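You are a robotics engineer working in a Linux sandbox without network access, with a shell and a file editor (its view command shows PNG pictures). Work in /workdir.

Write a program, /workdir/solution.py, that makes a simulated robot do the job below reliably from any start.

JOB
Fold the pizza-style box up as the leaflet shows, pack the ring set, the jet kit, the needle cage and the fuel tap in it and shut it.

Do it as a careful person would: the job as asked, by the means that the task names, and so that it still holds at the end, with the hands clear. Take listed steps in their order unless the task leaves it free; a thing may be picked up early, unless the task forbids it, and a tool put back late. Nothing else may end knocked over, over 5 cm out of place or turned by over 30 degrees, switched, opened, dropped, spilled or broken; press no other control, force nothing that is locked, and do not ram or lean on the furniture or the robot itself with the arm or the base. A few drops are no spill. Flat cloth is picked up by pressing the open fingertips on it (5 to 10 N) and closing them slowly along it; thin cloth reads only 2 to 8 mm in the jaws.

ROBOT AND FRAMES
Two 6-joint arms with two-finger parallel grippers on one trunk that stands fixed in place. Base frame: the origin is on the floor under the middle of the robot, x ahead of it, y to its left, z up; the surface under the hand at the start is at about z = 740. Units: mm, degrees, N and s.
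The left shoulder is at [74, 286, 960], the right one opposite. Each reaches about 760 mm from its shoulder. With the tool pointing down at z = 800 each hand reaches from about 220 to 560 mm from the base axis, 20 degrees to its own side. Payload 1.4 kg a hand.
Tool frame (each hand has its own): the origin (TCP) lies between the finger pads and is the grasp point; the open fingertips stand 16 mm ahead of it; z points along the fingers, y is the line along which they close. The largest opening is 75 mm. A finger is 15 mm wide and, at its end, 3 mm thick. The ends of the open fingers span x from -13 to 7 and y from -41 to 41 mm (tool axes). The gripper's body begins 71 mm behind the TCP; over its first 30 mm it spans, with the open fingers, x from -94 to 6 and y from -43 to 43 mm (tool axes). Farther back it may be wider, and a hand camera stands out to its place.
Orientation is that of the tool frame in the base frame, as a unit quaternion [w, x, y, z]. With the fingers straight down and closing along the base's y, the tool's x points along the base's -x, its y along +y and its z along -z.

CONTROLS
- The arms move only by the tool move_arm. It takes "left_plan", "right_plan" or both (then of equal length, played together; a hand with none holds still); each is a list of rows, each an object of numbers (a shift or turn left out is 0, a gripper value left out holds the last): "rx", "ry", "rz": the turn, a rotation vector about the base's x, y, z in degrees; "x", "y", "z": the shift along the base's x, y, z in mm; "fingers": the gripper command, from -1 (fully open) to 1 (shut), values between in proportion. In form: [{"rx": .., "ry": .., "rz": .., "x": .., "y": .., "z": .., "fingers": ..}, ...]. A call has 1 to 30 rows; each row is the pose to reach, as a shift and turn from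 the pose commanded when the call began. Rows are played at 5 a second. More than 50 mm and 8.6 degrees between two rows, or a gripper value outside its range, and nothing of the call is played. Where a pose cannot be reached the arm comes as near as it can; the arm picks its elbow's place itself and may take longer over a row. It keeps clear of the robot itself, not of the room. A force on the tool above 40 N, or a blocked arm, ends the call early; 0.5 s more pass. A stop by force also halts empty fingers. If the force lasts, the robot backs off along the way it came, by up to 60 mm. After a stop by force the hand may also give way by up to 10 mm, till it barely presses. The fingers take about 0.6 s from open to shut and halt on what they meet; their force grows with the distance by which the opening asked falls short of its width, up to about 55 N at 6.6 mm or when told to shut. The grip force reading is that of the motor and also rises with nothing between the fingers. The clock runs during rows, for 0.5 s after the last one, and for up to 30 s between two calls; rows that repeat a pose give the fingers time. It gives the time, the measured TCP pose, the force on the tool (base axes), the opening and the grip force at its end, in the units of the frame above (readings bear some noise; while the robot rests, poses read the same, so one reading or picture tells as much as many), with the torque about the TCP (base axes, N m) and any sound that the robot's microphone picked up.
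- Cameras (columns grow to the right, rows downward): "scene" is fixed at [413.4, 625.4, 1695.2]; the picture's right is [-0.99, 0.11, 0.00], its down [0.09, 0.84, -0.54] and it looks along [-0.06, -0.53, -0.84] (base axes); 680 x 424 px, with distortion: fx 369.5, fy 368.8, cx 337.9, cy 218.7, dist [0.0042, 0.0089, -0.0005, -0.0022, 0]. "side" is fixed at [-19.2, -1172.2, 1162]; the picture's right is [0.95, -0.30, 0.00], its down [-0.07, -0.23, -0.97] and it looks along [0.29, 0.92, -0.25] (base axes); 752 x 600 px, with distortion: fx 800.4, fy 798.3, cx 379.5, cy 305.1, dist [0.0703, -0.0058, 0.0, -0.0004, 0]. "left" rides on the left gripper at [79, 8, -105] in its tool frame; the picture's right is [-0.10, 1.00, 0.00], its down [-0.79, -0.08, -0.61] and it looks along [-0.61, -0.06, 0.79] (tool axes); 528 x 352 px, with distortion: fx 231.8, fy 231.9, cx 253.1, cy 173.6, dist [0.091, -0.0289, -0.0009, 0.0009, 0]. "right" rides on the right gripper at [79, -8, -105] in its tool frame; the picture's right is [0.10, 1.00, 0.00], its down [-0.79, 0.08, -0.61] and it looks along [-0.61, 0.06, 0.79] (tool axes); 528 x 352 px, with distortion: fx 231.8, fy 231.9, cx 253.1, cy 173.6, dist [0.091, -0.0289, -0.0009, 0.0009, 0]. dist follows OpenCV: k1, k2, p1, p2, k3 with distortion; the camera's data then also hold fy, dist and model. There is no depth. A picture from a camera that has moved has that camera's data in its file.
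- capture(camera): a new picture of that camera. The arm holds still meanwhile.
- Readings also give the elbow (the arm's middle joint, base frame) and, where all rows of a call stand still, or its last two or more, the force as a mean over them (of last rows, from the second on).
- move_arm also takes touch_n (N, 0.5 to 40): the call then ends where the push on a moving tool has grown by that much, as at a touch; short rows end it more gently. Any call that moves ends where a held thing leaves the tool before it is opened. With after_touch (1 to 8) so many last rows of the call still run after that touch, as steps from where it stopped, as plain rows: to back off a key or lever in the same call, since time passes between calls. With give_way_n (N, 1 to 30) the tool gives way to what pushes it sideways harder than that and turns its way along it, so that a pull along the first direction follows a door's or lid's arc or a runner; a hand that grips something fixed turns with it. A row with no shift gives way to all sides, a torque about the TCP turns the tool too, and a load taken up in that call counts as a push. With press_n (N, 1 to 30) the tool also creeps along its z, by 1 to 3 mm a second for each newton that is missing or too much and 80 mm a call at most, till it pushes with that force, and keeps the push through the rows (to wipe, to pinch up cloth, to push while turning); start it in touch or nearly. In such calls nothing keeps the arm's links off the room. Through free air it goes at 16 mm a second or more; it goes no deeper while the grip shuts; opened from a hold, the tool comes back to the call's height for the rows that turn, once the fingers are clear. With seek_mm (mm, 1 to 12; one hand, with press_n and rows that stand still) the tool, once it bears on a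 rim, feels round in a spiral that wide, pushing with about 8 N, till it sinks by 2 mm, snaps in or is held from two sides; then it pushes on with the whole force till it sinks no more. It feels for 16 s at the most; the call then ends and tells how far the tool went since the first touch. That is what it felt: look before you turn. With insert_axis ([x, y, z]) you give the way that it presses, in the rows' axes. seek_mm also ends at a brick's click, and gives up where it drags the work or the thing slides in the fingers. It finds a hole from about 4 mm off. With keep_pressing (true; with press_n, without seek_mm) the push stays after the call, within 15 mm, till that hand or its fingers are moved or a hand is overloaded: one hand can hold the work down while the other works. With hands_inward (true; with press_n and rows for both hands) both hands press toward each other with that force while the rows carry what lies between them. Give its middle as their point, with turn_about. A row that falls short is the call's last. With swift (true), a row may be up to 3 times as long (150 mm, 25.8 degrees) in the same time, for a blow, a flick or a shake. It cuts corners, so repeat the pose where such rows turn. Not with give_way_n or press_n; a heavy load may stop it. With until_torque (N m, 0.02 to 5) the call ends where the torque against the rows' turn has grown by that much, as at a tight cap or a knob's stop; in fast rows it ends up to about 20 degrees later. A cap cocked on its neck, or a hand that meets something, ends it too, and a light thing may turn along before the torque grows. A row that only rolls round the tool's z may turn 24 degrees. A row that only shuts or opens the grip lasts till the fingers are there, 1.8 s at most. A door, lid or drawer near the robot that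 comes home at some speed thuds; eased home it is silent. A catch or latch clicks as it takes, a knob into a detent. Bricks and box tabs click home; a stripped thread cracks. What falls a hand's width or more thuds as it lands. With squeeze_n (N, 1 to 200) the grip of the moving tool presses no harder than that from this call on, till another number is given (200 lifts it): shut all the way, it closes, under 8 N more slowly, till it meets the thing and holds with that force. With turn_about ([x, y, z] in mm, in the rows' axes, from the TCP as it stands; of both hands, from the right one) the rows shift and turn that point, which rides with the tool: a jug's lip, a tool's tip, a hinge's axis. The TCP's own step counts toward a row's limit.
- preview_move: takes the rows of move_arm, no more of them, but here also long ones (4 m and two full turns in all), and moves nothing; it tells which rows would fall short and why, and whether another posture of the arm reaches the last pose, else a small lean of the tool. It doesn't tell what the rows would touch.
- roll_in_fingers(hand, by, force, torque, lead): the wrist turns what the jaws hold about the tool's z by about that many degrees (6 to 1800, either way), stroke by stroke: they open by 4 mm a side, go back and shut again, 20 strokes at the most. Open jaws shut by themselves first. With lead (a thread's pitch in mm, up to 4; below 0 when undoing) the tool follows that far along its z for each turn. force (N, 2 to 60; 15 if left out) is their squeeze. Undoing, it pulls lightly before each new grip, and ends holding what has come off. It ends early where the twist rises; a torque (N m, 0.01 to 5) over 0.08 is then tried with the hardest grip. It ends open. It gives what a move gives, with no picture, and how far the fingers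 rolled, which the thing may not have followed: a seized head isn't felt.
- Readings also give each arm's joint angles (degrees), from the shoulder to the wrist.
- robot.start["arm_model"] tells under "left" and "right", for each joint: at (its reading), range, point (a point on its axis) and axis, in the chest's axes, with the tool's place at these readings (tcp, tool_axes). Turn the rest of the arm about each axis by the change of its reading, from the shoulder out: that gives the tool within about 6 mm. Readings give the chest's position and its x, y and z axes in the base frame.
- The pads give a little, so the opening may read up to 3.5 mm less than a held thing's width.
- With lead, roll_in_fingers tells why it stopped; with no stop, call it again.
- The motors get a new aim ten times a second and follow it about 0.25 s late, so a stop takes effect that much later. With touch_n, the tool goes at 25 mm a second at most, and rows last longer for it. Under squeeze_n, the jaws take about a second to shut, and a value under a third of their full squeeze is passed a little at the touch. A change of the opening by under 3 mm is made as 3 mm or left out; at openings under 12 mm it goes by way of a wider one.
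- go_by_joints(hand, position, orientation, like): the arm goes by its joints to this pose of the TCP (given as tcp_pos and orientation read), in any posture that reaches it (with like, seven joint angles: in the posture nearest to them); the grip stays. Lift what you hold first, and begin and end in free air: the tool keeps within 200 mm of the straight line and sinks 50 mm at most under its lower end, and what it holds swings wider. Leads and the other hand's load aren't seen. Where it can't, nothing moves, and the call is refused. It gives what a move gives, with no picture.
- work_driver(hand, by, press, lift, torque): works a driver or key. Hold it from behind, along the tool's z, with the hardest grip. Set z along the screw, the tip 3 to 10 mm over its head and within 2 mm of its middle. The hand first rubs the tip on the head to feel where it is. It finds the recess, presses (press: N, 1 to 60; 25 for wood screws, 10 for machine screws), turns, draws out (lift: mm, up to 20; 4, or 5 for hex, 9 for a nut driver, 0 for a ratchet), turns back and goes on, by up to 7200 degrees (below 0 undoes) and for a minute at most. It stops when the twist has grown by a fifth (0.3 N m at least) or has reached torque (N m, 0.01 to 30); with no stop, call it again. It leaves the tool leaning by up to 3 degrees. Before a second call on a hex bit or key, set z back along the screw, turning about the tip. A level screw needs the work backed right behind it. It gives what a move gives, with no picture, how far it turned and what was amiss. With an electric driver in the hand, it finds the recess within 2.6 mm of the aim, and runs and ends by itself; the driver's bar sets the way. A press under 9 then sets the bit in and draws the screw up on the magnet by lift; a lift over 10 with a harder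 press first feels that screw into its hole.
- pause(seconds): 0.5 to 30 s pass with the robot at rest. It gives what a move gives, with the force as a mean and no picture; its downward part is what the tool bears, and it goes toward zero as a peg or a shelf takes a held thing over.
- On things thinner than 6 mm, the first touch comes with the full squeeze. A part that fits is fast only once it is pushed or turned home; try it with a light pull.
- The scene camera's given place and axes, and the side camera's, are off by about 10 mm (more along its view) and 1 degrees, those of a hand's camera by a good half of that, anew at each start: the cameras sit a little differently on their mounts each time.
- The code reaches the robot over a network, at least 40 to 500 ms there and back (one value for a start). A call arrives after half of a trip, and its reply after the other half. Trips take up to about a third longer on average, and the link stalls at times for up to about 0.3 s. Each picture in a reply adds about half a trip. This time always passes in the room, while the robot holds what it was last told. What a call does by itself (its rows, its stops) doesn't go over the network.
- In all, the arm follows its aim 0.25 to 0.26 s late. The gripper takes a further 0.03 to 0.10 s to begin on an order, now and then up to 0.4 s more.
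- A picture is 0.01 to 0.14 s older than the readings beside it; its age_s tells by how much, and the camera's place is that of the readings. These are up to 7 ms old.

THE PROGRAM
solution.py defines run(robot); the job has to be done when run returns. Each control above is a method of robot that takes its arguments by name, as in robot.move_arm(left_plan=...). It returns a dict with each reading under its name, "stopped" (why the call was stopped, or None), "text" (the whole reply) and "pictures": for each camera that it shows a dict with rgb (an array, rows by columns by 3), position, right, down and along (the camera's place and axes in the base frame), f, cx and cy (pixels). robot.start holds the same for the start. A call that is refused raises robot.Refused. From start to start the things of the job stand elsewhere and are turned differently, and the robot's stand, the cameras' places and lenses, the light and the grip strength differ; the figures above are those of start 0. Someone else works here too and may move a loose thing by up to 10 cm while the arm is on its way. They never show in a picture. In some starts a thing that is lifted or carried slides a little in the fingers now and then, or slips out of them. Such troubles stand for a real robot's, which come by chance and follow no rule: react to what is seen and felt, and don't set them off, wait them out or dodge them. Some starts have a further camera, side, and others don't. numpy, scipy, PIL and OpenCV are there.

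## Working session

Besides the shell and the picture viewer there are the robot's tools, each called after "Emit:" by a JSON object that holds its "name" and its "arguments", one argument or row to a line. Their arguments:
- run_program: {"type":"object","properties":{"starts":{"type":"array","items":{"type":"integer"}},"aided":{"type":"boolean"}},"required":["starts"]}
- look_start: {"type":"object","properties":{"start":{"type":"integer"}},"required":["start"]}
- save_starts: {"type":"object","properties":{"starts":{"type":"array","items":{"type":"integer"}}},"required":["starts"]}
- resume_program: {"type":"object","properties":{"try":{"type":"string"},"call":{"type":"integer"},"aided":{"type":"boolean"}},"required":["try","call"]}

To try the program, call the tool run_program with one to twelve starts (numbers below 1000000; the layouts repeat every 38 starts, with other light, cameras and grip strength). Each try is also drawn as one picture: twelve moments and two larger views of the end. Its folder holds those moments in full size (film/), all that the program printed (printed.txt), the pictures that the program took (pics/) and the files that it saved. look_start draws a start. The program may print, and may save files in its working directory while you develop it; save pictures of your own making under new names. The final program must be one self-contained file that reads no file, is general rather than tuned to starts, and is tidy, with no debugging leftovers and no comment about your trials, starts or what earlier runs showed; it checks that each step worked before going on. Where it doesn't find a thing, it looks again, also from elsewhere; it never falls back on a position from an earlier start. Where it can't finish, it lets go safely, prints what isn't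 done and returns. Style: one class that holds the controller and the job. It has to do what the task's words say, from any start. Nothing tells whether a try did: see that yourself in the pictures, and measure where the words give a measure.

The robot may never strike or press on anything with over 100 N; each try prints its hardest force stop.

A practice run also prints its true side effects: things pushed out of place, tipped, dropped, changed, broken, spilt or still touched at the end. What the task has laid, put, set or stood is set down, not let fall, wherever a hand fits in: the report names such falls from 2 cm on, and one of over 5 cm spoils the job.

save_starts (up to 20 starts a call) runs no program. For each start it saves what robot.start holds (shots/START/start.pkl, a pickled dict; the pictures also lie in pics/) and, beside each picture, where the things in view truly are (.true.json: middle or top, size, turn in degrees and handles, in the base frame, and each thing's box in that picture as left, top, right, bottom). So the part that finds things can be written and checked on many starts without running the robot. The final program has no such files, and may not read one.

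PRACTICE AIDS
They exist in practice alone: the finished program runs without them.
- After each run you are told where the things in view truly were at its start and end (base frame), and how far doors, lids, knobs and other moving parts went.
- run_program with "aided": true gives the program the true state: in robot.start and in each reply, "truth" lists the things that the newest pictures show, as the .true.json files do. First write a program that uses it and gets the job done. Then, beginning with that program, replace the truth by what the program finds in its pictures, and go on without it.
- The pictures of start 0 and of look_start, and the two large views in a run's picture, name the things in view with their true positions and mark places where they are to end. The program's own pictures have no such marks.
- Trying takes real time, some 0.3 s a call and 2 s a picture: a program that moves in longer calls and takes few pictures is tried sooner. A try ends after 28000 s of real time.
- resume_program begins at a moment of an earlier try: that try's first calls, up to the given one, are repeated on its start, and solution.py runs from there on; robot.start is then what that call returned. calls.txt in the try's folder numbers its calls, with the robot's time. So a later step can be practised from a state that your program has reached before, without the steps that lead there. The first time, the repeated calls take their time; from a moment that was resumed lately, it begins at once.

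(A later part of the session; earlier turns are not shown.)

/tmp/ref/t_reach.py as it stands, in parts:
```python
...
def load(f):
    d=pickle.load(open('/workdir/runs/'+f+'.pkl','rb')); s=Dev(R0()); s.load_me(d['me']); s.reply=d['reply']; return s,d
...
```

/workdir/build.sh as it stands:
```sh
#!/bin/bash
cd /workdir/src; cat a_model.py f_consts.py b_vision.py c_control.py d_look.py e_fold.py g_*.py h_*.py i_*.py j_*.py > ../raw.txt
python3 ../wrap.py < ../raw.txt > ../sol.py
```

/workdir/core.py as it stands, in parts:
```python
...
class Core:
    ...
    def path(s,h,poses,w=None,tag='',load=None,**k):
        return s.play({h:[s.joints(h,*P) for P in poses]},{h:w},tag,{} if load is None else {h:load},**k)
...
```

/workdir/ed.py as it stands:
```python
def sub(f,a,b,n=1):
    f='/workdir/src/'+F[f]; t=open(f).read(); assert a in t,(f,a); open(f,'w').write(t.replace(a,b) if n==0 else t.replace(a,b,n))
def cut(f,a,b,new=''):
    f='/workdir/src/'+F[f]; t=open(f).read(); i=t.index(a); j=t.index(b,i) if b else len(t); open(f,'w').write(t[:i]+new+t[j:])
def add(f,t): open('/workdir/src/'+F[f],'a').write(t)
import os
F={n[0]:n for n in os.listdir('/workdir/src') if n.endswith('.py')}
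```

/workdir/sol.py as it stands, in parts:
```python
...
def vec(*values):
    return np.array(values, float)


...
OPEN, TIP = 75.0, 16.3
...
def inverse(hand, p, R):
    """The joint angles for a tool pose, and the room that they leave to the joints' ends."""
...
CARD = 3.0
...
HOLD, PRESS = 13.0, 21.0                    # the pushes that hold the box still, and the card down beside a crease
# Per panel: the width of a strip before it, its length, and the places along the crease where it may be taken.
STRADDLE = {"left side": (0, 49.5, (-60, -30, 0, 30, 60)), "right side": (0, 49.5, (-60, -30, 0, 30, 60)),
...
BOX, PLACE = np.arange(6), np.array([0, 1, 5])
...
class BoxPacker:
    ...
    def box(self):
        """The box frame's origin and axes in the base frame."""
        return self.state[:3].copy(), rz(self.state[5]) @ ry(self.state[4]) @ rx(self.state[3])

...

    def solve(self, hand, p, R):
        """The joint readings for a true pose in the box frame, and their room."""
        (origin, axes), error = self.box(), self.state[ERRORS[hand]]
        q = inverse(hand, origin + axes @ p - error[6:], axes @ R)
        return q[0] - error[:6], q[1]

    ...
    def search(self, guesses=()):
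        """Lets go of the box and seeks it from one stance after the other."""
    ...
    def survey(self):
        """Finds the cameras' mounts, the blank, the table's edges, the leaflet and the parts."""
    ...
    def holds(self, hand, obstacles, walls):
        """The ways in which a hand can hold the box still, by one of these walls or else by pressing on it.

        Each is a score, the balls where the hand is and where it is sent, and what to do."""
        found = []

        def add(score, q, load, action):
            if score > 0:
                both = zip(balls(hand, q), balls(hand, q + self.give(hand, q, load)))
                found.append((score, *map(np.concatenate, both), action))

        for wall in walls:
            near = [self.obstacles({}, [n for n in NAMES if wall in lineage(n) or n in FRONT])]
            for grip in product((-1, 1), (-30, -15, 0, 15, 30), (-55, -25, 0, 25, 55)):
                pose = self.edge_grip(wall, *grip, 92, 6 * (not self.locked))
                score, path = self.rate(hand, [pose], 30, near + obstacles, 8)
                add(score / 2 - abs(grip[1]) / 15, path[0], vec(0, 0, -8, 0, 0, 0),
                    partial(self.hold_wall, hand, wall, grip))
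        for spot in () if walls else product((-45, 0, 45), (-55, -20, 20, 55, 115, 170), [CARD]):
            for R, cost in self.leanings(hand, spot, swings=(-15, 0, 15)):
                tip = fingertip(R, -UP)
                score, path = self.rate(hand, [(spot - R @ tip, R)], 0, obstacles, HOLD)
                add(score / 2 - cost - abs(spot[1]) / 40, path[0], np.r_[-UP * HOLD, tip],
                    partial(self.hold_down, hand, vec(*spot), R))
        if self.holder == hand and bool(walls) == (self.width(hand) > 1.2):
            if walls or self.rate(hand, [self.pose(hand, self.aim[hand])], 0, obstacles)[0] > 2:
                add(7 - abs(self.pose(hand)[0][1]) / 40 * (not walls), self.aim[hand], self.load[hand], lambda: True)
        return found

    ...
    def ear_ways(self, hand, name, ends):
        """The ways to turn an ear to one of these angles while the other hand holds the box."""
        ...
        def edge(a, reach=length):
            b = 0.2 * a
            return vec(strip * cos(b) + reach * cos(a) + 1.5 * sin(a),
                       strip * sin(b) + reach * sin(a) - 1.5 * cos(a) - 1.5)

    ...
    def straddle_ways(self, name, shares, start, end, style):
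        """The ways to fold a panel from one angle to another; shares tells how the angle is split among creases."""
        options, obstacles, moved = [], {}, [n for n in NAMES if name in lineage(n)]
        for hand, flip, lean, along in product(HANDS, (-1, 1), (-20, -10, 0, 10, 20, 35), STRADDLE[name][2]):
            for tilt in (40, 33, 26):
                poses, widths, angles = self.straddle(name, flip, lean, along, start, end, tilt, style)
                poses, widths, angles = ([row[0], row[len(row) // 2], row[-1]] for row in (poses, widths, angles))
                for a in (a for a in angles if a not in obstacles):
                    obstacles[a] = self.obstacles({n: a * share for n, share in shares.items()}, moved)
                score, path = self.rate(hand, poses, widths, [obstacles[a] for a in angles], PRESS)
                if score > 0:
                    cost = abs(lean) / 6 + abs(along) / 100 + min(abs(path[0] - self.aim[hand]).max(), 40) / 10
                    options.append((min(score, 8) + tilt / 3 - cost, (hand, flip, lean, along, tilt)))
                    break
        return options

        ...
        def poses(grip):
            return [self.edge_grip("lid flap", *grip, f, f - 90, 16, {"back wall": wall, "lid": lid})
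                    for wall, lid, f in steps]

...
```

```bash
cd /workdir; cat sim.py; cat dev.py; cat x.py; cat ov.sh; cat lg.sh
```

```text
"""kinematic stand-in for the robot: checks that the planning code runs"""
from dev import *
import glob
class Fake:
    class Refused(Exception): pass
    def __init__(s,n):
        s.start=pickle.load(open(f'/workdir/shots/{n}/start.pkl','rb')); s.start['truth']=[t for f in glob.glob(f'/workdir/shots/{n}/pics/*.true.json') for t in json.load(open(f))['things']]; s.t=0; s.lay=n
class Dry(Dev):
    aid=False; held=3
    def play(s,paths,widths={},loads={},rest=1,**k):
        tag=caller(); s.reply=dict(s.reply); s.robot.r.t+=.8+.2*(rest+max(map(len,paths.values()))); s.reply['t']=s.robot.r.t; s.locked=s.locked or tag=='seat_front'
        for h,P in paths.items():
            jump=abs(np.diff([s.aim[h],*P],axis=0)).max()
            p,R=forward(h,P[-1])[:2]; s.aim[h]=P[-1]; s.reply[h+'_tcp_pos']=p; s.reply[h+'_orientation']=np.roll(Rotation.from_matrix(R).as_quat(),1)
            if widths.get(h) is not None and tag!='set_down': s.reply[h+'_width']=min(75,np.ravel(widths[h])[-1])
            if h in loads: s.load[h]=np.atleast_2d(loads[h])[-1]
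            m=min((np.minimum(q-LIMITS[:,0],LIMITS[:,1]-q)).min() for q in P); g=min(gap_between(balls(h,q),balls(OTHER[h],s.aim[OTHER[h]])) for q in P); O=s.obstacles(); clr=min(s.clearance(h,q,s.width(h),O) for q in P[:-2] or P)
            log(f'{s.robot.r.t:.0f}',tag,h,len(P),s.pose(h)[0].round(),P[-1].round(),'room',round(m),'gap',round(g),'clr',round(clr),'jump',round(jump),'!!'*bool(m<0 or g<15 or jump>30 or tag=='travel' and clr<0))
        return True
    def look(s,*a,**k): s.robot.r.t+=1; return True
    def gauge(s,*a): pass
    def fold_flat(s,name,goal,*a):
        if name=="wall top": s.state[ANGLE[name]]=12
        try: super().fold_flat(name,goal,*a)
        except Unfinished as e:
            if 'reach' in str(e): raise
    def expect(s,n,a,sp): super().expect(n,a+5*(n in STRADDLE or 'ear' in n)*(sp>6),sp)
    def grip(s,h,w,*a):
        s.reply[h+'_width']=max(w,s.held if caller()=='move_part' else 3); return s.width(h)
    def plan_move(s,*a):
        p=super().plan_move(*a); s.held=p and p[1]; return p
    def sight(s,n,*a): return .9,s.parts[n].copy(),0
    def survey(s):
        s.spread(STANCES[1]); s.load_tab()
    def load_tab(s):
        import os; f=f'/workdir/v/tab{s.robot.r.lay}.pkl'
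        s.state[PLACE]=s.tbox(); T=s.robot.truth; s.parts={k:vec(*T[k]['centre'][:2],T[k]['yaw']) for k in PARTS}
        if os.path.exists(f): d=pickle.load(open(f,'rb')); s.table,s.leaflet=d['table'],d['leaflet']
        else: s.table=vec(260 if s.robot.r.lay==29 else 200,min(-400,min(p[1] for p in s.parts.values())-90))
        s.room=d['room'] if os.path.exists(f) and 'room' in d else grid(s.table+45,(700,0),15).reshape(-1,2)
    def snap(s,*a): pass
    trial_sight=trial_over=snap
    def mark(s,n): log('MARK',n,s.state[PLACE],round(s.robot.r.t))
def one(n):
    import os; os.makedirs(f'/tmp/d{n}',exist_ok=True); os.chdir(f'/tmp/d{n}'); open('log.txt','w'); t=time.time(); s=Dry(Fake(n)); s.job()
    L=open('log.txt').read().split('\n'); M=[l for l in L if l.startswith('MARK')]
    return f"{n} {time.time()-t:.0f}s {M[-1] if M else ''} {[l[-400:] for l in L if l.startswith('END')]} !!={[' '.join(l.split()[1:3])+' '+l[l.index('room'):-3] for l in L if l.endswith('!!')][:4]}"
if __name__=='__main__':
    import sys; from multiprocessing import Pool
    with Pool(2) as p:
        for r in p.imap(one,list(map(int,sys.argv[1:]))): print(r,flush=True)
from sol import *
import sol,pickle,time,json,inspect,copy
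Unfinished=RuntimeError
np.set_printoptions(precision=1,suppress=True,linewidth=200)
SH={'left side':'LS','right side':'RS','left front ear':'LFE','right front ear':'RFE','left back ear':'LBE','right back ear':'RBE','front wall':'FW','wall top':'WT','inner wall':'IW','back wall':'BW','lid':'LID','left lid wing':'LW','right lid wing':'RW','lid flap':'FL'}
def log(*a):
    with open('log.txt','a') as f: print(' '.join(' '.join(map(str,a)).split()).replace('[ ','['),file=f)
class Spy:
    def __init__(s,r): s.r=r; s.n=0; s.start=r.start; s.Refused=r.Refused; s.truth={}; s.take(r.start)
    def take(s,rep):
        s.now={t['name']:t for t in rep.get('truth',[])}; s.truth.update(s.now); return rep
    def __getattr__(s,k):
        def f(**kw):
            s.n+=1; return s.take(getattr(s.r,k)(**kw))
        return f
def outline(s,name,pic,sc=2):
    im=cv2.resize(pic['rgb'],None,fx=sc,fy=sc,interpolation=cv2.INTER_CUBIC); R,c,_=s.camera(name); A,S=s.panels()
    for P,Rp,t in zip(OUTLINES,A,S):
        Q=np.vstack([np.linspace(a,b,max(2,int(np.linalg.norm(a-b)/2))) for a,b in zip(P,np.roll(P,-1,0))])
        X=np.c_[Q,np.full(len(Q),3.*(((c-t)@Rp)[2]>1.5))]@Rp.T+t; vis=cast(A,S,c,X)[1]>.985
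        for u in project(pic,X[vis&(((X-c)@R)[:,2]>20)],R,c).clip(-999,2000): cv2.circle(im,tuple(int(v) for v in ((u+.5)*sc-.5)*16),8,(255,0,0),-1,cv2.LINE_AA,4)
    return im[...,::-1]
def caller(): return next((f.function for f in inspect.stack(0)[2:] if f.function not in('follow','go','play','steer','look','fit','approach','gauge')),'')
def slim(r): return {k:v for k,v in r.items() if k not in('pictures','truth')}
class Dev(BoxPacker):
    aid=False
    def __init__(s,robot):
        super().__init__(Spy(robot)); s.old={}; log('start',time.strftime('%H:%M:%S'))
    def tang(s,t=None):
        t=s.robot.truth if t is None else t; return {k:t['pizza-style box '+k]['now'] for k in SH if 'pizza-style box '+k in t}
    def tbox(s):
        b=s.robot.truth.get('pizza-style box'); return b and vec(*b['centre'][:2],b['yaw'])
    def usetruth(s):
        s.state[PLACE]=s.tbox(); s.cov[PLACE]=0; s.cov[:,PLACE]=0; s.cov[PLACE,PLACE]=.5
        for k,v in s.tang(s.robot.now).items(): s.expect(k,v,.5)
    def status(s):
        b=s.robot.truth.get('pizza-style box'); t=s.tang(); ch={k:v for k,v in t.items() if abs(v-s.old.get(k,0))>1.4}; s.old.update(ch); out='|'
        if b and abs(s.tbox()-s.old.get('box',0)).max()>1.5: s.old['box']=s.tbox(); out+=f" {b['centre'][0]:.0f} {b['centre'][1]:.0f} {b['yaw']:.0f}"
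        if b and b['tilt']: out+=' t%d'%b['tilt']
        for k in PARTS:
            if k in s.robot.now:
                v=vec(*s.robot.now[k]['centre'],s.robot.now[k]['yaw'],s.robot.now[k]['tilt'])
                if k in s.old and abs(v-s.old[k]).max()>2.5: out+=f' {k[:4]}{v.round()}'.replace('. ',' ').replace('.]',']')
                if k not in s.old or abs(v-s.old[k]).max()>2.5: s.old[k]=v
        return out+' '+' '.join(f'{SH[k]}={v:.0f}' for k,v in ch.items())
    def play(s,paths,*a,**k):
        tag=caller(); ok=super().play(paths,*a,**k); L=s.reply; msg=f"{s.robot.n} {L['t']:.0f}s {tag}"; B=s.box()[1]
        for h in paths:
            p,R=s.pose(h); g,G=s.pose(h,s.aim[h]); msg+=f" {h[0]}:{p.round()} e{(p-g).round()} a{turn_of(R@G.T).round()} F{(vec(*L[h+'_force'])@B).round()} w{L[h+'_width']:.0f}/{L[h+'_finger_force']:.0f} D{np.linalg.norm(s.sent[h][0]-s.reading(h)[0]):.0f}".replace('. ',' ').replace('.]',']').replace('-0 ','0 ').replace('-0]','0]')
        extra=[l[:130] for l in L['text'].split('\n') if not l.startswith(('t:','left_','right_','chest','left joints allow','head pan','right joints allow','stops so far'))]
        log(msg,s.status(),extra or ''); return ok
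    def sight(s,name,*a):
        r=super().sight(name,*a); log('sight',name,round(float(r[0]),2),None if r[1] is None else r[1].round(),r[2]); return r
    def gauge(s,hand,shares):
        r=super().gauge(hand,shares); log('GO',*shares,round(sum(s.angles()[n] for n in shares))); return r
    def capture(s,name):
        pic=super().capture(name); s.shot=s.robot.n
        if name in HANDS: pickle.dump(dict(name=name,tag=caller(),pic=pic,me=s.dump(),reply=slim(s.reply),box=s.tbox(),ang=s.tang(s.robot.now),truth=s.robot.now,known=s.robot.truth),open(f'look{s.robot.n:03d}.pkl','wb'))
        return pic
    def locate(s,name,pic,*a,**k):
        if s.aid: s.usetruth()
        before=s.pose(name)[0]; r=super().locate(name,pic,*a,**k); t=s.tang(s.robot.now); be=None if s.tbox() is None else s.state[PLACE]-s.tbox()
        log(s.robot.n,' look',name[0],f'{s.fitted:.2f}','' if r else 'LOST','d',(s.pose(name)[0]-before).round(),*(['boxerr',be.round()] if be is not None and abs(be/(5,5,1.5)).max()>1 else []),*[f'{SH[k]}~{s.angles()[k]:.0f}({v:.0f})' for k,v in t.items() if abs(v-s.angles()[k])>3.5],s.status())
        cv2.imwrite(f'look{s.robot.n:03d}.jpg',outline(s,name,pic,1.5)); return r
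    def choose(s,options,what):
        o=super().choose(options,what)
        if what=='see the box': s.fitted=o[2]
        if what not in('see the box','find a place for the box'): log('  choose',what,len(options),round(max(x[0] for x in options),1),*[np.round(x[0]) if isinstance(x,tuple) and np.ndim(x[0])==1 else x[:3] if isinstance(x,tuple) else round(x) if isinstance(x,float) else x for x in [*o,*getattr(o[0],'args',[])[1:2]] if isinstance(x,(str,float,int,tuple))])
        return o
    def dump(s): return copy.deepcopy({k:v for k,v in s.__dict__.items() if k not in('robot','reply')})
    def mark(s,name):
        pickle.dump((s.dump(),s.robot.n,s.robot.truth,slim(s.reply)),open(f'{name}.pkl','wb')); log('MARK',name,'call',s.robot.n,f"{s.reply['t']:.0f}s",time.strftime('%H:%M:%S'),s.tbox(),*[f'{SH[k]}={v:.0f}' for k,v in s.tang().items() if abs(v)>2])
    def load_me(s,d):
        s.__dict__.update(copy.deepcopy(d))
        if len(s.state)==50: k=np.r_[0:24,36:50]; s.state=s.state[k]; s.cov=s.cov[np.ix_(k,k)]; s.leaflet=np.zeros((0,3))
    def restore(s,f):
        d,s.robot.n,t,s.reply=pickle.load(open('/workdir/runs/'+f+'.pkl','rb')); s.load_me(d); s.robot.truth={**t,**s.robot.truth}
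    def relook(s,f):
        d=pickle.load(open('/workdir/runs/'+f+'.pkl','rb')); s.load_me(d['me']); s.reply=d['reply']; s.robot.n=int(f[-3:]); s.robot.truth={**d['truth'],**s.robot.truth}; s.robot.now=d['truth']; s.locate(d['name'],d['pic'])
    def snap(s,*cams):
        for c in cams:
            pic=s.capture(c); keep=s.state.copy(),s.cov.copy(); s.usetruth(); cv2.imwrite(f'look{s.robot.n:03d}.jpg',outline(s,c,pic,1.5) if c in HANDS else pic['rgb'][...,::-1]); s.state,s.cov=keep
    def attempt(s,*actions):
        import traceback
        try:
            for f in actions: f()
            s.mark(f.__name__); s.ok=getattr(s,'ok',[])+[f.__name__]; return True
        except Unfinished as e: log('FAIL',f.__name__,e)
        except Exception: log('CRASH',traceback.format_exc())
        return False
    def job(s,first=None,last=None):
        on=first is None
        for f in s.steps().values():
            on=on or f.__name__==first
            if on and not (s.attempt(f) or s.attempt(s.search,f)): log('END FAIL',f.__name__); s.attempt(s.retire); return
            if f.__name__==last: return log('END ok')
        s.attempt(s.retire); log('END ok')
# experiment harness: picks the restore point by the robot's clock
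import sys; sys.path.insert(0,'/workdir')
from dev import *
import traceback,glob
def boot(robot,points,cls=Dev):
    s=cls(robot); t=robot.start['t']
    def when(f):
        d=pickle.load(open('/workdir/runs/'+f+'.pkl','rb')); return (d['reply'] if isinstance(d,dict) else d[3])['t']
    f=min(points,key=lambda f:abs(when(f)-t)); log('FROM',f,t,when(f))
    (s.relook if 'look' in f else s.restore)(f); return s,f
def guard(fn):
    try: fn(); log('END ok')
    except Unfinished as e: log('END FAIL',e)
    except Exception: log('END CRASH',traceback.format_exc())
#!/bin/bash
for d in /workdir/runs/$1_*; do echo "${d##*start} $(grep -E '^(END|FAIL|CRASH)' $d/log.txt | tr '\n' ';' | cut -c1-120) L$(grep -c LOST $d/log.txt) GO$(grep -c '^GO' $d/log.txt) RO$(grep -c ' roll_over' $d/log.txt) SI$(grep -c '^sight' $d/log.txt) SH$(grep -c ' get_behind' $d/log.txt) $(grep 'MARK retire' $d/log.txt | grep -oE '(WT|BW|LID|FL)=[0-9]+' | tr '\n' ' ')"; done
#!/bin/bash
# lg.sh dir pattern : compact log
grep -E "${2:-.}" /workdir/runs/$1/log.txt | sed -E 's/ a\[[^]]*\]//; s/\[.stopped in row ([0-9]+) \((right|left) hand\): (.{12}).*/STOP \1 \3/; s/ [0-9]+s / /' | cut -c1-${3:-140}
```

```bash
cd /workdir; python3 - <<'E'
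import pickle,glob,numpy as np,re
from dev import *
rows={}
for f in sorted(glob.glob('runs/0[78][0-9]_start*/survey.pkl')):
    d=pickle.load(open(f,'rb')); n=int(re.search(r'start(\d+)',f)[1]); s=d[0]
    rows.setdefault(n%38,[]).append((n,s['table'].tolist(),s['state'][[0,1,5]].round().tolist(),round(float(s['leaflet'][:,0].min(initial=999)))))
for k in sorted(rows): print(k,rows[k][-2:])
E
```

```text
0 [(76, [200.0, -545.0], [384.0, 156.0, 15.0], 610)]
1 [(77, [280.0, -505.0], [497.0, 176.0, 8.0], 685)]
2 [(78, [285.0, -500.0], [440.0, 93.0, -22.0], 665)]
3 [(41, [245.0, -495.0], [383.0, 57.0, 18.0], 730), (79, [245.0, -495.0], [384.0, 55.0, 18.0], 735)]
4 [(80, [180.0, -495.0], [389.0, 146.0, 15.0], 590)]
5 [(43, [180.0, -400.0], [307.0, 198.0, -11.0], 585)]
6 [(44, [205.0, -440.0], [473.0, 189.0, 4.0], 645)]
7 [(83, [200.0, -550.0], [380.0, 61.0, 9.0], 565)]
8 [(84, [185.0, -450.0], [403.0, 111.0, -3.0], 580)]
9 [(85, [250.0, -370.0], [442.0, 242.0, -8.0], 475), (123, [255.0, -365.0], [440.0, 240.0, -8.0], 480)]
10 [(86, [185.0, -390.0], [415.0, 186.0, 18.0], 600), (200, [185.0, -390.0], [416.0, 185.0, 18.0], 600)]
11 [(87, [245.0, -455.0], [393.0, 173.0, -3.0], 645), (201, [245.0, -455.0], [392.0, 173.0, -3.0], 645)]
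12 [(88, [195.0, -500.0], [399.0, 90.0, -19.0], 575), (202, [195.0, -495.0], [398.0, 91.0, -19.0], 580)]
13 [(89, [175.0, -540.0], [329.0, 142.0, 15.0], 515), (203, [175.0, -540.0], [329.0, 142.0, 15.0], 515)]
14 [(52, [250.0, -505.0], [420.0, 116.0, -19.0], 630), (204, [250.0, -500.0], [422.0, 117.0, -19.0], 620)]
15 [(91, [330.0, -445.0], [529.0, 160.0, 27.0], 790), (205, [325.0, -440.0], [528.0, 162.0, 26.0], 999)]
16 [(130, [180.0, -485.0], [310.0, 121.0, 39.0], 505), (206, [180.0, -485.0], [310.0, 120.0, 39.0], 510)]
17 [(93, [300.0, -350.0], [494.0, 257.0, 25.0], 710), (207, [290.0, -350.0], [495.0, 255.0, 25.0], 705)]
18 [(94, [200.0, -495.0], [386.0, 165.0, -5.0], 555), (208, [200.0, -500.0], [386.0, 165.0, -5.0], 560)]
19 [(57, [195.0, -495.0], [429.0, 132.0, 27.0], 575), (209, [200.0, -495.0], [429.0, 134.0, 27.0], 580)]
20 [(96, [285.0, -500.0], [476.0, 164.0, 17.0], 675), (210, [280.0, -495.0], [475.0, 166.0, 17.0], 670)]
21 [(97, [295.0, -550.0], [450.0, 86.0, 13.0], 760), (211, [290.0, -545.0], [450.0, 86.0, 13.0], 760)]
22 [(60, [195.0, -450.0], [351.0, 82.0, -10.0], 625)]
23 [(61, [190.0, -390.0], [392.0, 292.0, 25.0], 635)]
24 [(100, [190.0, -450.0], [323.0, 164.0, -2.0], 560)]
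25 [(63, [200.0, -445.0], [413.0, 177.0, 1.0], 565)]
26 [(64, [185.0, -500.0], [338.0, 252.0, -16.0], 535)]
27 [(65, [250.0, -395.0], [441.0, 237.0, 23.0], 665)]
28 [(66, [200.0, -535.0], [406.0, 33.0, 36.0], 620)]
29 [(67, [255.0, -545.0], [508.0, -40.0, 3.0], 725)]
30 [(106, [200.0, -350.0], [425.0, 307.0, -36.0], 480)]
31 [(69, [245.0, -490.0], [462.0, 46.0, 1.0], 640)]
32 [(70, [255.0, -495.0], [445.0, 99.0, -0.0], 615), (70, [255.0, -495.0], [445.0, 99.0, -0.0], 615)]
33 [(71, [205.0, -495.0], [431.0, 80.0, 29.0], 585)]
34 [(72, [205.0, -485.0], [456.0, 70.0, 34.0], 470)]
35 [(73, [210.0, -440.0], [355.0, 172.0, 5.0], 555)]
36 [(74, [240.0, -450.0], [407.0, 170.0, -24.0], 720)]
37 [(75, [295.0, -500.0], [452.0, 141.0, 24.0], 690)]
```

```bash
cd /workdir; sed -n 1,140p src/a_model.py
```

```text
"""Folds a pizza-style box from its flat blank, packs four small parts in it and shuts it.

Lengths are in mm, angles in degrees, forces in N. The box frame has its origin on the table under
the middle of the box's floor, X to the box's right, Y toward its lid and Z up.
"""
import re
from functools import partial
from itertools import product

import cv2
import numpy as np
from scipy.spatial.distance import cdist
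from scipy.spatial.transform import Rotation


def vec(*values):
    return np.array(values, float)


def unit(v):
    return v / np.linalg.norm(v, axis=-1, keepdims=True)


def sin(a):
    return np.sin(np.radians(a))


def cos(a):
    return np.cos(np.radians(a))


def atan(y, x):
    return np.degrees(np.arctan2(y, x))


def rx(a):
    return np.array([[1, 0, 0], [0, cos(a), -sin(a)], [0, sin(a), cos(a)]])


def ry(a):
    return np.array([[cos(a), 0, sin(a)], [0, 1, 0], [-sin(a), 0, cos(a)]])


def rz(a):
    return np.array([[cos(a), -sin(a), 0], [sin(a), cos(a), 0], [0, 0, 1]])


def turn(v):
    """The matrix of a rotation vector."""
    return Rotation.from_rotvec(v, degrees=True).as_matrix()


def turn_of(R):
    return Rotation.from_matrix(R).as_rotvec(degrees=True)


# ---------------------------------------------------------------- the robot

TABLE = 740.0
UP = vec(0, 0, 1)
DOWN = np.diag([-1.0, 1.0, -1.0])
HANDS = ("left", "right")
SIDE = {"left": 1, "right": -1}
OTHER = {"left": "right", "right": "left"}
UPPER_ARM, FOREARM, FOREARM_BEND, WRIST, TOOL = 264.0, 252.3, 13.77, 73.7, vec(44.4, 0, 166.6)
LIMITS = np.array([[-148, 173], [-88, 118], [2, 175], [-88, 88], [2, 178], [-118, 118]], float)
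FRICTION = vec(0.38, 0.45, 0.85, 0.9, 0.77, 0.76)   # how far each joint trails its command, unloaded
SAG = vec(0, -0.12, -0.18, -0.12, 0, 0)
SLACK = vec(0.165, 0.08, 0, 0, 0, 0)                # how far each link trails its joint's reading
STIFFNESS = vec(62, 62, 62, 10, 10, 6)              # N m / rad
BODY = np.array([[(-75, -420, 780), (160, 420, 853)],
                 [(-20, 240, 853), (140, 360, 1000)], [(-20, -360, 853), (140, -240, 1000)]], float)
OPEN, TIP = 75.0, 16.3

# A finger in slices: tool z, least tool x, thickness. Its face at tool x = 6 is flat.
FINGER = np.array([(16.3, -4.6, 3), (10, -11, 4), (-4, -22, 6), (-20, -34, 11.5), (-40, -58, 20), (-62, -94, 24)])
HOUSING = np.array([[(-94, -45, -101), (6, 45, -71)], [(62, -30, -135), (102, 30, -95)],
                    [(-76, -32, -175), (-12, 32, -101)], [(6, -15, -135), (62, 15, -105)]], float)
BALLS = np.array([(0, 0, 0, 12), (-15, 30, -45, 30), (-15, -30, -45, 30), (-62, 0, -80, 48), (-20, 0, -85, 45),
                  (85, 0, -112, 30), (35, 0, -125, 20), (-44, 0, -130, 38), (-44, 0, -167, 42)], float)


def forward(hand, q):
    """The tool's place and axes, and each joint's place and axis."""
    s = SIDE[hand]
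    foot, R = vec(60, 300 * s, 960), rz(-s * q[0])
    shoulder, level = foot + 20 * R[:, 0], R[:, 1]
    elbow = shoulder + UPPER_ARM * (R @ ry(q[1]))[:, 2]
    wrist = elbow + FOREARM * (R @ ry(q[1] + q[2] - FOREARM_BEND))[:, 2]
    R = R @ ry(q[1] + q[2] + q[3])
    knuckle, across = wrist + WRIST * R[:, 2], -s * R[:, 0]
    R = R @ rx(s * (90 - q[4])) @ rz(-s * q[5])
    return (knuckle + R @ TOOL, R, np.array([foot, shoulder, elbow, wrist, knuckle, knuckle]),
            np.array([-s * UP, level, level, level, across, -s * R[:, 2]]))


def inverse(hand, p, R):
    """The joint angles for a tool pose, and the room that they leave to the joints' ends."""
    s = SIDE[hand]
    d = p - R @ TOOL - vec(60, 300 * s, 960)
    yaw = atan(d[1], d[0])
    M = rz(-yaw) @ R
    swing, pitch = -atan(M[1, 2], np.hypot(M[0, 2], M[2, 2])), atan(M[0, 2], M[2, 2]) % 360
    M = (ry(pitch) @ rx(swing)).T @ M
    a, b = np.hypot(d[0], d[1]) - 20 - WRIST * sin(pitch), d[2] - WRIST * cos(pitch)
    cosine = (a * a + b * b - UPPER_ARM ** 2 - FOREARM ** 2) / (2 * UPPER_ARM * FOREARM)
    bend = np.degrees(np.arccos(np.clip(cosine, -1, 1)))
    q2, q3 = atan(a, b) - atan(FOREARM * sin(bend), UPPER_ARM + FOREARM * cos(bend)), bend + FOREARM_BEND
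    q = vec(-s * yaw, q2, q3, pitch - q2 - q3, 90 - s * swing, -s * atan(M[1, 0], M[0, 0]))
    stretch = (bend - 20) / 2 - max(0, np.hypot(a, b) - UPPER_ARM - FOREARM)
    return q, min((q - LIMITS[:, 0]).min(), (LIMITS[:, 1] - q).min(), stretch)


def stance_joints(hand, stance):
    """A hand's joint angles in one of the stances for looking at the table."""
    *place, roll = stance[HANDS.index(hand)]
    return inverse(hand, vec(*place), rz(roll) @ DOWN)[0]


def hand_points(width):
    """Points on the hand's surface in the tool frame; the first eight are the fingertips' corners."""
    pts = [(x, s * (width / 2 + t), z) for z, least, thick in FINGER for s in (-1, 1)
           for x, t in ((6, 0), (6, thick), (least, 0), (least, min(thick, 8)))]
    return np.array(pts + [corner for block in HOUSING for corner in product(*block.T)])


def fingertip(R, way, width=0.0, finger=0, deep=False):
    """The corner of the fingertips (of finger -1 or 1; if deep, of their last 20 mm) that lies farthest along a way."""
    corners = hand_points(width)[{-1: slice(0, 4), 0: slice(0, 24 if deep else 8), 1: slice(4, 8)}[finger]]
    reach = corners @ R.T @ way
    weight = np.exp(2 * (reach - reach.max()))
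    return weight @ corners / weight.sum()


def balls(hand, q):
    """Centres and radii of balls that cover the hand and the forearm."""
    p, R, joints, _ = forward(hand, q)
    return np.vstack([BALLS[:, :3] @ R.T + p, np.linspace(joints[3], joints[2], 6)]), np.r_[BALLS[:, 3], [40] * 6]
```

```bash
cd /workdir; awk '/MARK fold_front/{f=1} /MARK turn_back_ears/{f=0} f' runs/085_start205/log.txt | sed -E 's/ a\[[^]]*\]//; s/\[.stopped in row ([0-9]+) \((right|left) hand\): (.{12}).*/STOP \1 \3/; s/ [0-9]+s / /' | cut -c1-150
```

```text
MARK fold_front call 270 20:33:18 [460. -109. -4.] LS=89 RS=89 LFE=90 RFE=90 FW=89 WT=90 IW=89
choose move the box 110 40.1 left left side 0 1
271 travel r:[-132 -299 192] e[1 -2 2] F[3 -2 2] w34/0 D2 |
272 travel l:[-88 48 91] e[-1 -1 0] F[-6 11 -1] w35/0 D7 |
273 look l 0.71 d [-4. -0. 2.] boxerr [-16. -0. 1.] |
274 take_wall l:[-85 47 55] e[2 -2 0] F[1 0 2] w35/0 D15 |
276 slide l:[-131 205 53] e[0 -1 -1] F[1 -5 6] w2/31 D10 | 433 60 3
278 slide l:[-85 49 108] e[0 1 1] F[1 0 -4] w30/0 D13 |
279 look l 0.75 d [-3. 1. 1.] boxerr [-17. 1. 1.] |
choose reach the right back ear 2 16.5 (-1, 12, np.float64(176.0)) left side
280 travel l:[-99 347 192] e[-5 1 2] F[5 1 2] w30/0 D4 |
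281 travel r:[-91 -55 89] e[-4 2 -2] F[-5 -4 1] w34/0 D10 |
282 look r 0.63 d [-5. -2. -2.] boxerr [-18. 1. 1.] |
283 take_wall r:[-82 -56 60] e[4 2 4] F[-2 -3 1] w34/0 D7 |
285 hold_wall r:[-83 -58 57] e[0 -2 -1] F[-3 -1 9] w2/32 D44 | 439 59 2
286 travel l:[84 126 79] e[-2 0 -6] F[-8 4 1] w34/0 D7 |
287 look l 0.63 d [-8. -2. 1.] boxerr [-17. 4. 1.] |
288 turn_ear l:[88 126 50] e[1 -1 0] F[0 -1 4] w34/0 D15 |
290 turn_ear l:[60 64 46] e[-26 14 -5] F[8 2 0] w6/33 D37 | 437 67 8 RBE=150
291 turn_ear l:[52 83 48] e[2 -1 -3] F[-13 5 0] w2/29 D7 | 445 61 3 t1 RBE=96
292 turn_ear l:[55 84 110] e[3 1 7] F[8 -4 1] w26/0 D5 | t1 RBE=83
293 look l 0.72 d [-4. -3. -2.] boxerr [-20. 5. 1.] | t1
choose reach the right back ear 1 19.1 (-1, 12, np.float64(182.0))
294 travel l:[86 82 74] e[37 -11 -11] F[-18 8 -3] w34/0 D35 | t1
295 look l 0.60 d [-17. 8. -7.] boxerr [-6. -1. 0.] | t1
296 turn_ear l:[48 94 50] e[-2 1 -1] F[-14 7 -1] w34/0 D8 | t1
298 turn_ear l:[56 75 45] e[-34 25 -5] F[7 1 2] w10/33 D50 | 449 62 7 RBE=145 WT=89
299 turn_ear l:[50 83 53] e[0 1 2] F[-12 5 1] w2/26 D10 | 452 57 3 t3 RS=92 RBE=100
300 turn_ear l:[45 88 115] e[-5 5 6] F[11 -5 1] w26/0 D12 | t3 RBE=84
301 look l 0.71 d [17. -3. 2.] boxerr [-34. 3. 1.] | t3
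choose reach the right back ear 1 20.4 (-1, 12, np.float64(188.0))
302 travel l:[67 87 75] e[18 -6 -10] F[-12 6 -2] w34/0 D22 | t2
303 look l 0.76 d [-6. 5. -0.] boxerr [-31. 0. 0.] | t2
304 turn_ear l:[56 92 48] e[7 0 -2] F[-1 1 2] w34/0 D17 | t2
306 turn_ear l:[35 78 37] e[-59 27 -13] F[3 6 1] w10/33 D75 | 434 66 15 RS=89 RBE=143 IW=91
307 turn_ear l:[45 81 49] e[-5 2 -2] F[-13 4 -2] w2/28 D5 | 451 56 3 t3 RBE=103
308 turn_ear l:[65 77 99] e[20 -4 -5] F[-4 2 -5] w26/0 D26 | t3 RBE=84
309 look l 0.80 d [0. -3. -4.] boxerr [-28. 4. 1.] | t3
choose reach the right back ear 1 17.7 (-1, 12, np.float64(194.0))
310 travel l:[42 96 86] e[-7 3 1] F[11 -3 0] w34/0 D16 | t3
311 look l 0.72 d [2. 1. 2.] boxerr [-27. 2. 1.] | t3
312 turn_ear l:[44 95 39] e[-5 2 -12] F[-3 2 -2] w34/0 D5 | t3
314 turn_ear l:[34 81 31] e[-63 30 -19] F[3 4 6] w11/33 D78 | 434 75 19 RS=92 RBE=149
315 turn_ear l:[44 78 47] e[-7 1 -4] F[-14 4 -1] w2/29 D5 | 454 59 3 t4 RS=89 RBE=106 WT=88
316 turn_ear l:[62 74 95] e[18 -4 -7] F[-7 2 -6] w26/0 D26 | t4 RBE=87
317 look l 0.76 d [-2. -4. -2.] boxerr [-29. 1. 2.] | t4
choose reach the right back ear 1 18.9 (-1, 12, np.float64(200.0))
318 travel l:[71 84 70] e[22 -7 -15] F[-15 7 -4] w34/0 D27 | t3
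319 look l 0.71 d [-3. 4. -3.] boxerr [-28. 3. 1.] | t3
320 turn_ear l:[50 92 47] e[1 0 -3] F[-3 2 1] w34/0 D12 | t3
322 turn_ear l:[45 72 34] e[-56 19 -15] F[4 6 4] w12/34 D63 | 441 69 13 t1 RS=92 RBE=155
323 turn_ear l:[45 75 50] e[-7 -1 -1] F[-14 5 -1] w2/28 D6 | 455 57 4 t5 RS=89 RBE=109
324 turn_ear l:[66 70 98] e[21 -5 -7] F[-4 1 -7] w26/0 D27 | t4 RBE=90
325 look l 0.77 d [0. -0. -1.] boxerr [-30. 5. 1.] | t4
choose move the box 122 39.4 left left side 0 1
326 let_go r:[-89 -57 57] e[3 -2 -1] F[6 3 -1] w2/26 D13 | 444 57 2 t1
328 let_go r:[-86 -53 100] e[6 1 2] F[0 1 -4] w32/0 D12 |
329 travel r:[-160 -453 189] e[3 -3 -1] F[3 -3 1] w32/0 D11 |
330 travel l:[-93 28 92] e[-6 4 2] F[5 -5 -1] w34/0 D13 |
331 look l 0.53 d [8. -9. 8.] boxerr [-15. 2. 1.] |
332 take_wall l:[-95 26 57] e[-8 2 2] F[-1 -2 3] w34/0 D13 |
334 slide l:[-105 59 56] e[-6 -3 0] F[1 -5 5] w2/32 D14 | 419 69 -11 t2
336 slide l:[-104 26 112] e[-9 -1 1] F[1 1 -3] w30/0 D16 |
337 look l 0.77 d [6. 3. 1.] boxerr [-15. -3. 1.] |
choose reach the left back ear 4 24.1 (-1, -12, np.float64(176.0)) right side
338 travel r:[83 -57 89] e[-4 1 -2] F[-8 -6 1] w32/0 D9 |
339 look r 0.49 d [-0. -3. -1.] boxerr [-13. 1. 2.] |
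340 take_wall r:[86 -61 54] e[-1 -3 -2] F[-6 -6 1] w32/0 D9 |
342 hold_wall r:[88 -63 52] e[1 -3 -2] F[-1 1 8] w2/32 D54 | 422 70 -11
343 travel l:[-95 128 83] e[-8 2 -1] F[0 0 3] w34/0 D9 |
344 look l 0.65 d [-5. -8. 2.] boxerr [-11. 5. 1.] |
345 turn_ear l:[-95 128 51] e[-8 2 1] F[0 -1 4] w34/0 D9 |
347 turn_ear l:[-85 46 51] e[1 -4 1] F[9 -4 -4] w3/33 D7 | 417 74 -12 LBE=167
348 turn_ear l:[-52 84 51] e[-2 0 0] F[1 0 2] w2/29 D9 | LBE=97
349 turn_ear l:[-59 85 110] e[-7 1 3] F[1 1 -3] w26/0 D16 | t1 LBE=92
350 look l 0.68 d [4. 0. -2.] boxerr [-8. 3. 1.] | t1
```

```bash
cd /workdir; python3 - <<'E'
from ed import *
sub('c','''    def solve(self, hand, p, R):''','''    def inland(self, p):
        """How far a place in the box frame lies beyond the table's near edge."""
        origin, axes = self.box()
        return (origin + axes @ p)[0] - self.table[0]

    def solve(self, hand, p, R):''')
sub('e','''                poses, widths, angles = ([row[0], row[len(row) // 2], row[-1]] for row in (poses, widths, angles))
''','''                poses, widths, angles = ([row[0], row[len(row) // 2], row[-1]] for row in (poses, widths, angles))
                if self.inland(poses[0][0] + poses[0][1] @ (0, flip * widths[0] / 2, TIP)) < FOOTING:
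                    break
''')
sub('e','''        for spot in () if walls else product((-45, 0, 45), (-55, -20, 20, 55, 115, 170), [CARD]):
''','''        spots = product((-45, 0, 45), (-55, -20, 20, 55, 115, 170), [CARD])
        for spot in () if walls else (spot for spot in spots if self.inland(spot) > FOOTING):
''')
sub('f','''# Per panel: the width''','''FOOTING = 34.0                              # how far from the table's edge the card may be pressed
# Per panel: the width''')
E
cat t_reach.py | head -20; python3 - <<'E'
import sys; sys.path.insert(0,'/workdir')
import os; os.chdir('/workdir'); os.system('./build.sh')
import t_reach
from dev import *
s,d=t_reach.load('085_start205/look279')
os.chdir('/tmp')
s.state[6:24]=0
for ear in ('right back ear','left back ear'):
  for x in (400,420,440):
    print(ear,x)
    for sw in (-20,-12,-4,4,12,20,28):
        row=[]
        for y in (10,40,70,100,130,160):
            s.state[PLACE]=x,y,sw
            W=s.ear_ways('left',ear,(176,))
            row.append('%d/%d(%2d)'%(len(W),sum(min(q[2] for q in w[1][1][3])>45 for w in W), max([min(q[2] for q in w[1][1][3]) for w in W],default=0)))
        print('  ',sw,*row)
E
```

```text
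from dev import *
import sys
class R0:
    class Refused(Exception): pass
    start=pickle.load(open('/workdir/shots/0/start.pkl','rb'))
def load(f):
    d=pickle.load(open('/workdir/runs/'+f+'.pkl','rb')); s=Dev(R0()); s.load_me(d['me']); s.reply=d['reply']; return s,d
if __name__=='__main__':
    import os; os.chdir('/tmp')
    s,d=load('078_start54/look293'); print(s.state[PLACE],s.table,s.leaflet[s.leaflet[:,2]==740][:,:2].T, s.station('back'))
    name='right lid wing'; moved=[name]; ob=[s.obstacles({name:0},moved)]; here=s.state[PLACE].copy()
    for sh in [(0,0,0),(-15,0,0),(-30,0,0),(0,0,5),(0,0,10),(-15,0,5),(0,-60,0),(0,-100,0)]:
        s.state[PLACE]=here+sh; out=[]
        for hand,flip,lean,along in product(['left'],(-1,1),(-20,-10,0,10,20,35),(-30,0,30)):
            poses,widths,angles=s.straddle(name,flip,lean,along,0,165,26,STYLES[0]); picks=0,len(poses)//2,-1
            out.append(s.rate(hand,[poses[i] for i in picks],[widths[i] for i in picks],ob,PRESS)[0])
        print(sh,np.sort(out)[::-1][:6],(np.array(out)>0).sum())
right back ear 400
   -20 0/0( 0) 0/0( 0) 0/0( 0) 0/0( 0) 0/0( 0) 1/0(42)
   -12 0/0( 0) 0/0( 0) 0/0( 0) 1/0(39) 1/1(46) 1/1(50)
   -4 0/0( 0) 0/0( 0) 1/0(44) 1/1(50) 1/1(55) 1/1(58)
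   4 1/0(38) 1/1(48) 1/1(55) 1/1(60) 1/1(63) 1/1(65)
   12 2/2(76) 3/3(81) 3/3(84) 1/1(68) 1/1(71) 2/2(73)
   20 0/0( 0) 1/1(68) 3/3(91) 4/4(93) 4/4(95) 4/4(96)
   28 0/0( 0) 0/0( 0) 1/1(60) 2/2(83) 3/3(100) 4/4(101)
right back ear 420
   -20 0/0( 0) 0/0( 0) 0/0( 0) 0/0( 0) 0/0( 0) 0/0( 0)
   -12 0/0( 0) 0/0( 0) 0/0( 0) 0/0( 0) 0/0( 0) 0/0( 0)
   -4 0/0( 0) 0/0( 0) 0/0( 0) 0/0( 0) 1/0(40) 1/0(44)
   4 2/2(59) 0/0( 0) 1/0(42) 1/1(48) 1/1(52) 1/1(54)
   12 1/1(68) 3/3(73) 3/3(77) 1/1(58) 1/1(61) 1/1(63)
   20 0/0( 0) 1/1(58) 2/2(84) 3/3(86) 3/3(88) 3/3(89)
   28 0/0( 0) 0/0( 0) 0/0( 0) 2/2(75) 3/3(94) 4/4(95)
right back ear 440
   -20 0/0( 0) 0/0( 0) 0/0( 0) 0/0( 0) 0/0( 0) 0/0( 0)
   -12 0/0( 0) 0/0( 0) 0/0( 0) 0/0( 0) 0/0( 0) 0/0( 0)
   -4 0/0( 0) 0/0( 0) 0/0( 0) 0/0( 0) 0/0( 0) 0/0( 0)
   4 2/1(47) 0/0( 0) 0/0( 0) 0/0( 0) 0/0( 0) 1/0(39)
   12 1/1(58) 2/2(64) 3/2(68) 3/3(72) 1/1(49) 1/1(51)
   20 0/0( 0) 2/2(72) 2/2(76) 3/3(79) 3/3(81) 3/3(82)
   28 0/0( 0) 0/0( 0) 0/0( 0) 1/1(65) 2/2(87) 3/3(88)
left back ear 400
   -20 3/3(114) 3/3(118) 3/3(122) 3/3(125) 3/3(128) 3/3(128)
   -12 2/2(115) 2/2(120) 3/3(124) 3/3(127) 3/3(130) 3/3(132)
   -4 0/0( 0) 1/1(115) 2/2(125) 2/2(129) 3/3(132) 0/0( 0)
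   4 1/1(78) 1/1(101) 1/1(107) 1/1(124) 0/0( 0) 0/0( 0)
   12 0/0( 0) 0/0( 0) 0/0( 0) 1/1(111) 0/0( 0) 0/0( 0)
   20 0/0( 0) 0/0( 0) 0/0( 0) 0/0( 0) 0/0( 0) 0/0( 0)
   28 0/0( 0) 0/0( 0) 0/0( 0) 0/0( 0) 0/0( 0) 0/0( 0)
left back ear 420
   -20 3/3(109) 3/3(113) 3/3(117) 3/3(120) 3/3(122) 3/3(123)
   -12 2/2(110) 2/2(115) 3/3(119) 3/3(122) 3/3(125) 3/3(127)
   -4 3/3(105) 1/1(110) 2/2(120) 3/3(124) 0/0( 0) 0/0( 0)
   4 0/0( 0) 1/1(96) 2/2(116) 0/0( 0) 0/0( 0) 0/0( 0)
   12 0/0( 0) 0/0( 0) 0/0( 0) 0/0( 0) 0/0( 0) 0/0( 0)
   20 0/0( 0) 0/0( 0) 0/0( 0) 0/0( 0) 0/0( 0) 0/0( 0)
   28 0/0( 0) 0/0( 0) 0/0( 0) 0/0( 0) 0/0( 0) 0/0( 0)
left back ear 440
   -20 3/3(104) 3/3(108) 3/3(112) 3/3(115) 3/3(117) 3/3(118)
   -12 2/2(105) 2/2(110) 3/3(114) 3/3(117) 3/3(120) 0/0( 0)
   -4 2/2(100) 2/2(111) 2/2(116) 0/0( 0) 0/0( 0) 0/0( 0)
   4 0/0( 0) 1/1(91) 2/2(111) 0/0( 0) 0/0( 0) 0/0( 0)
   12 0/0( 0) 0/0( 0) 0/0( 0) 0/0( 0) 0/0( 0) 0/0( 0)
   20 0/0( 0) 0/0( 0) 0/0( 0) 0/0( 0) 0/0( 0) 0/0( 0)
   28 0/0( 0) 0/0( 0) 0/0( 0) 0/0( 0) 0/0( 0) 0/0( 0)
```

```bash
cd /workdir; python3 - <<'E'
import sys; sys.path.insert(0,'/workdir')
import glob,pickle,re,numpy as np
# least q3 at the looks before turn_ear / fold_flat etc. in the recent batches
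from collections import defaultdict
D=defaultdict(list)
for f in sorted(glob.glob('runs/08[45]_start*/look*.pkl')):
    d=pickle.load(open(f,'rb')); q=d['reply'][d['name']+'_joint angles']
    from sol import inverse,vec,Rotation
    r=d['reply']; h=d['name']; w,x,y,z=r[h+'_orientation']; q=inverse(h,vec(*r[h+'_tcp_pos']),Rotation.from_quat([x,y,z,w]).as_matrix())[0]
    D[d['tag'],h].append((round(q[2]),f.split('/')[1][-3:]))
for k,v in D.items(): v.sort(); print(k,len(v),v[:6])
E
```

```text
('survey', 'left') 60 [(62, '200'), (62, '202'), (62, 't70'), (62, 't79'), (62, 't87'), (63, '201')]
('survey', 'right') 60 [(74, '201'), (74, 't79'), (75, '200'), (75, '202'), (75, '203'), (75, '204')]
('sight', 'right') 440 [(34, '123'), (35, 't97'), (36, '204'), (38, 't93'), (39, '123'), (39, '202')]
('fold_flat', 'left') 535 [(40, '123'), (42, 't88'), (43, '209'), (44, 't79'), (47, 't89'), (47, 't89')]
('take_wall', 'left') 123 [(53, '205'), (57, '203'), (58, 't93'), (59, 't84'), (59, 't88'), (61, '201')]
('slide', 'left') 75 [(45, 't83'), (46, '203'), (46, '203'), (47, 't88'), (47, 't89'), (48, '201')]
('fold_flat', 'right') 244 [(54, '205'), (60, '205'), (60, '209'), (60, 't97'), (61, '207'), (61, '208')]
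('turn_ear', 'right') 92 [(70, '203'), (71, '205'), (71, '205'), (71, '206'), (71, 't83'), (72, '206')]
('fork_stroke', 'right') 53 [(67, '210'), (70, 't96'), (71, '206'), (72, 't84'), (74, 't83'), (76, 't93')]
('raise_front', 'right') 24 [(79, '210'), (79, 't84'), (79, 't96'), (82, '206'), (84, 't83'), (85, 't88')]
('roll_over', 'right') 25 [(94, '205'), (98, 't79'), (99, 't97'), (100, '206'), (100, 't83'), (101, '202')]
('take_wall', 'right') 74 [(51, 't84'), (51, 't87'), (51, 't96'), (52, '204'), (54, '200'), (55, '123')]
('turn_ear', 'left') 138 [(35, '205'), (36, '205'), (38, '205'), (38, '205'), (39, '205'), (40, '205')]
('slide', 'right') 28 [(41, 't88'), (47, 't84'), (47, 't93'), (47, 't97'), (48, '202'), (48, '204')]
('raise_lid', 'left') 22 [(114, 't93'), (116, '201'), (116, 't97'), (117, '203'), (117, 't88'), (117, 't89')]
('stand_lid', 'right') 22 [(83, 't93'), (83, 't97'), (84, 't79'), (84, 't89'), (85, '200'), (85, '208')]
('carry', 'right') 89 [(45, 't93'), (48, '202'), (48, '203'), (48, 't97'), (49, '201'), (50, '204')]
('lower_lid', 'right') 33 [(119, 't97'), (120, 't97'), (120, 't97'), (121, '208'), (121, 't97'), (122, '202')]
('shut', 'right') 33 [(95, 't97'), (96, 't97'), (96, 't97'), (96, 't97'), (97, '200'), (97, '202')]
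('search', 'left') 18 [(63, '205'), (63, '205'), (98, '205'), (99, '205'), (103, '201'), (104, '130')]
('search', 'right') 18 [(75, '205'), (75, '205'), (99, '205'), (99, '205'), (106, '206'), (107, '123')]
```

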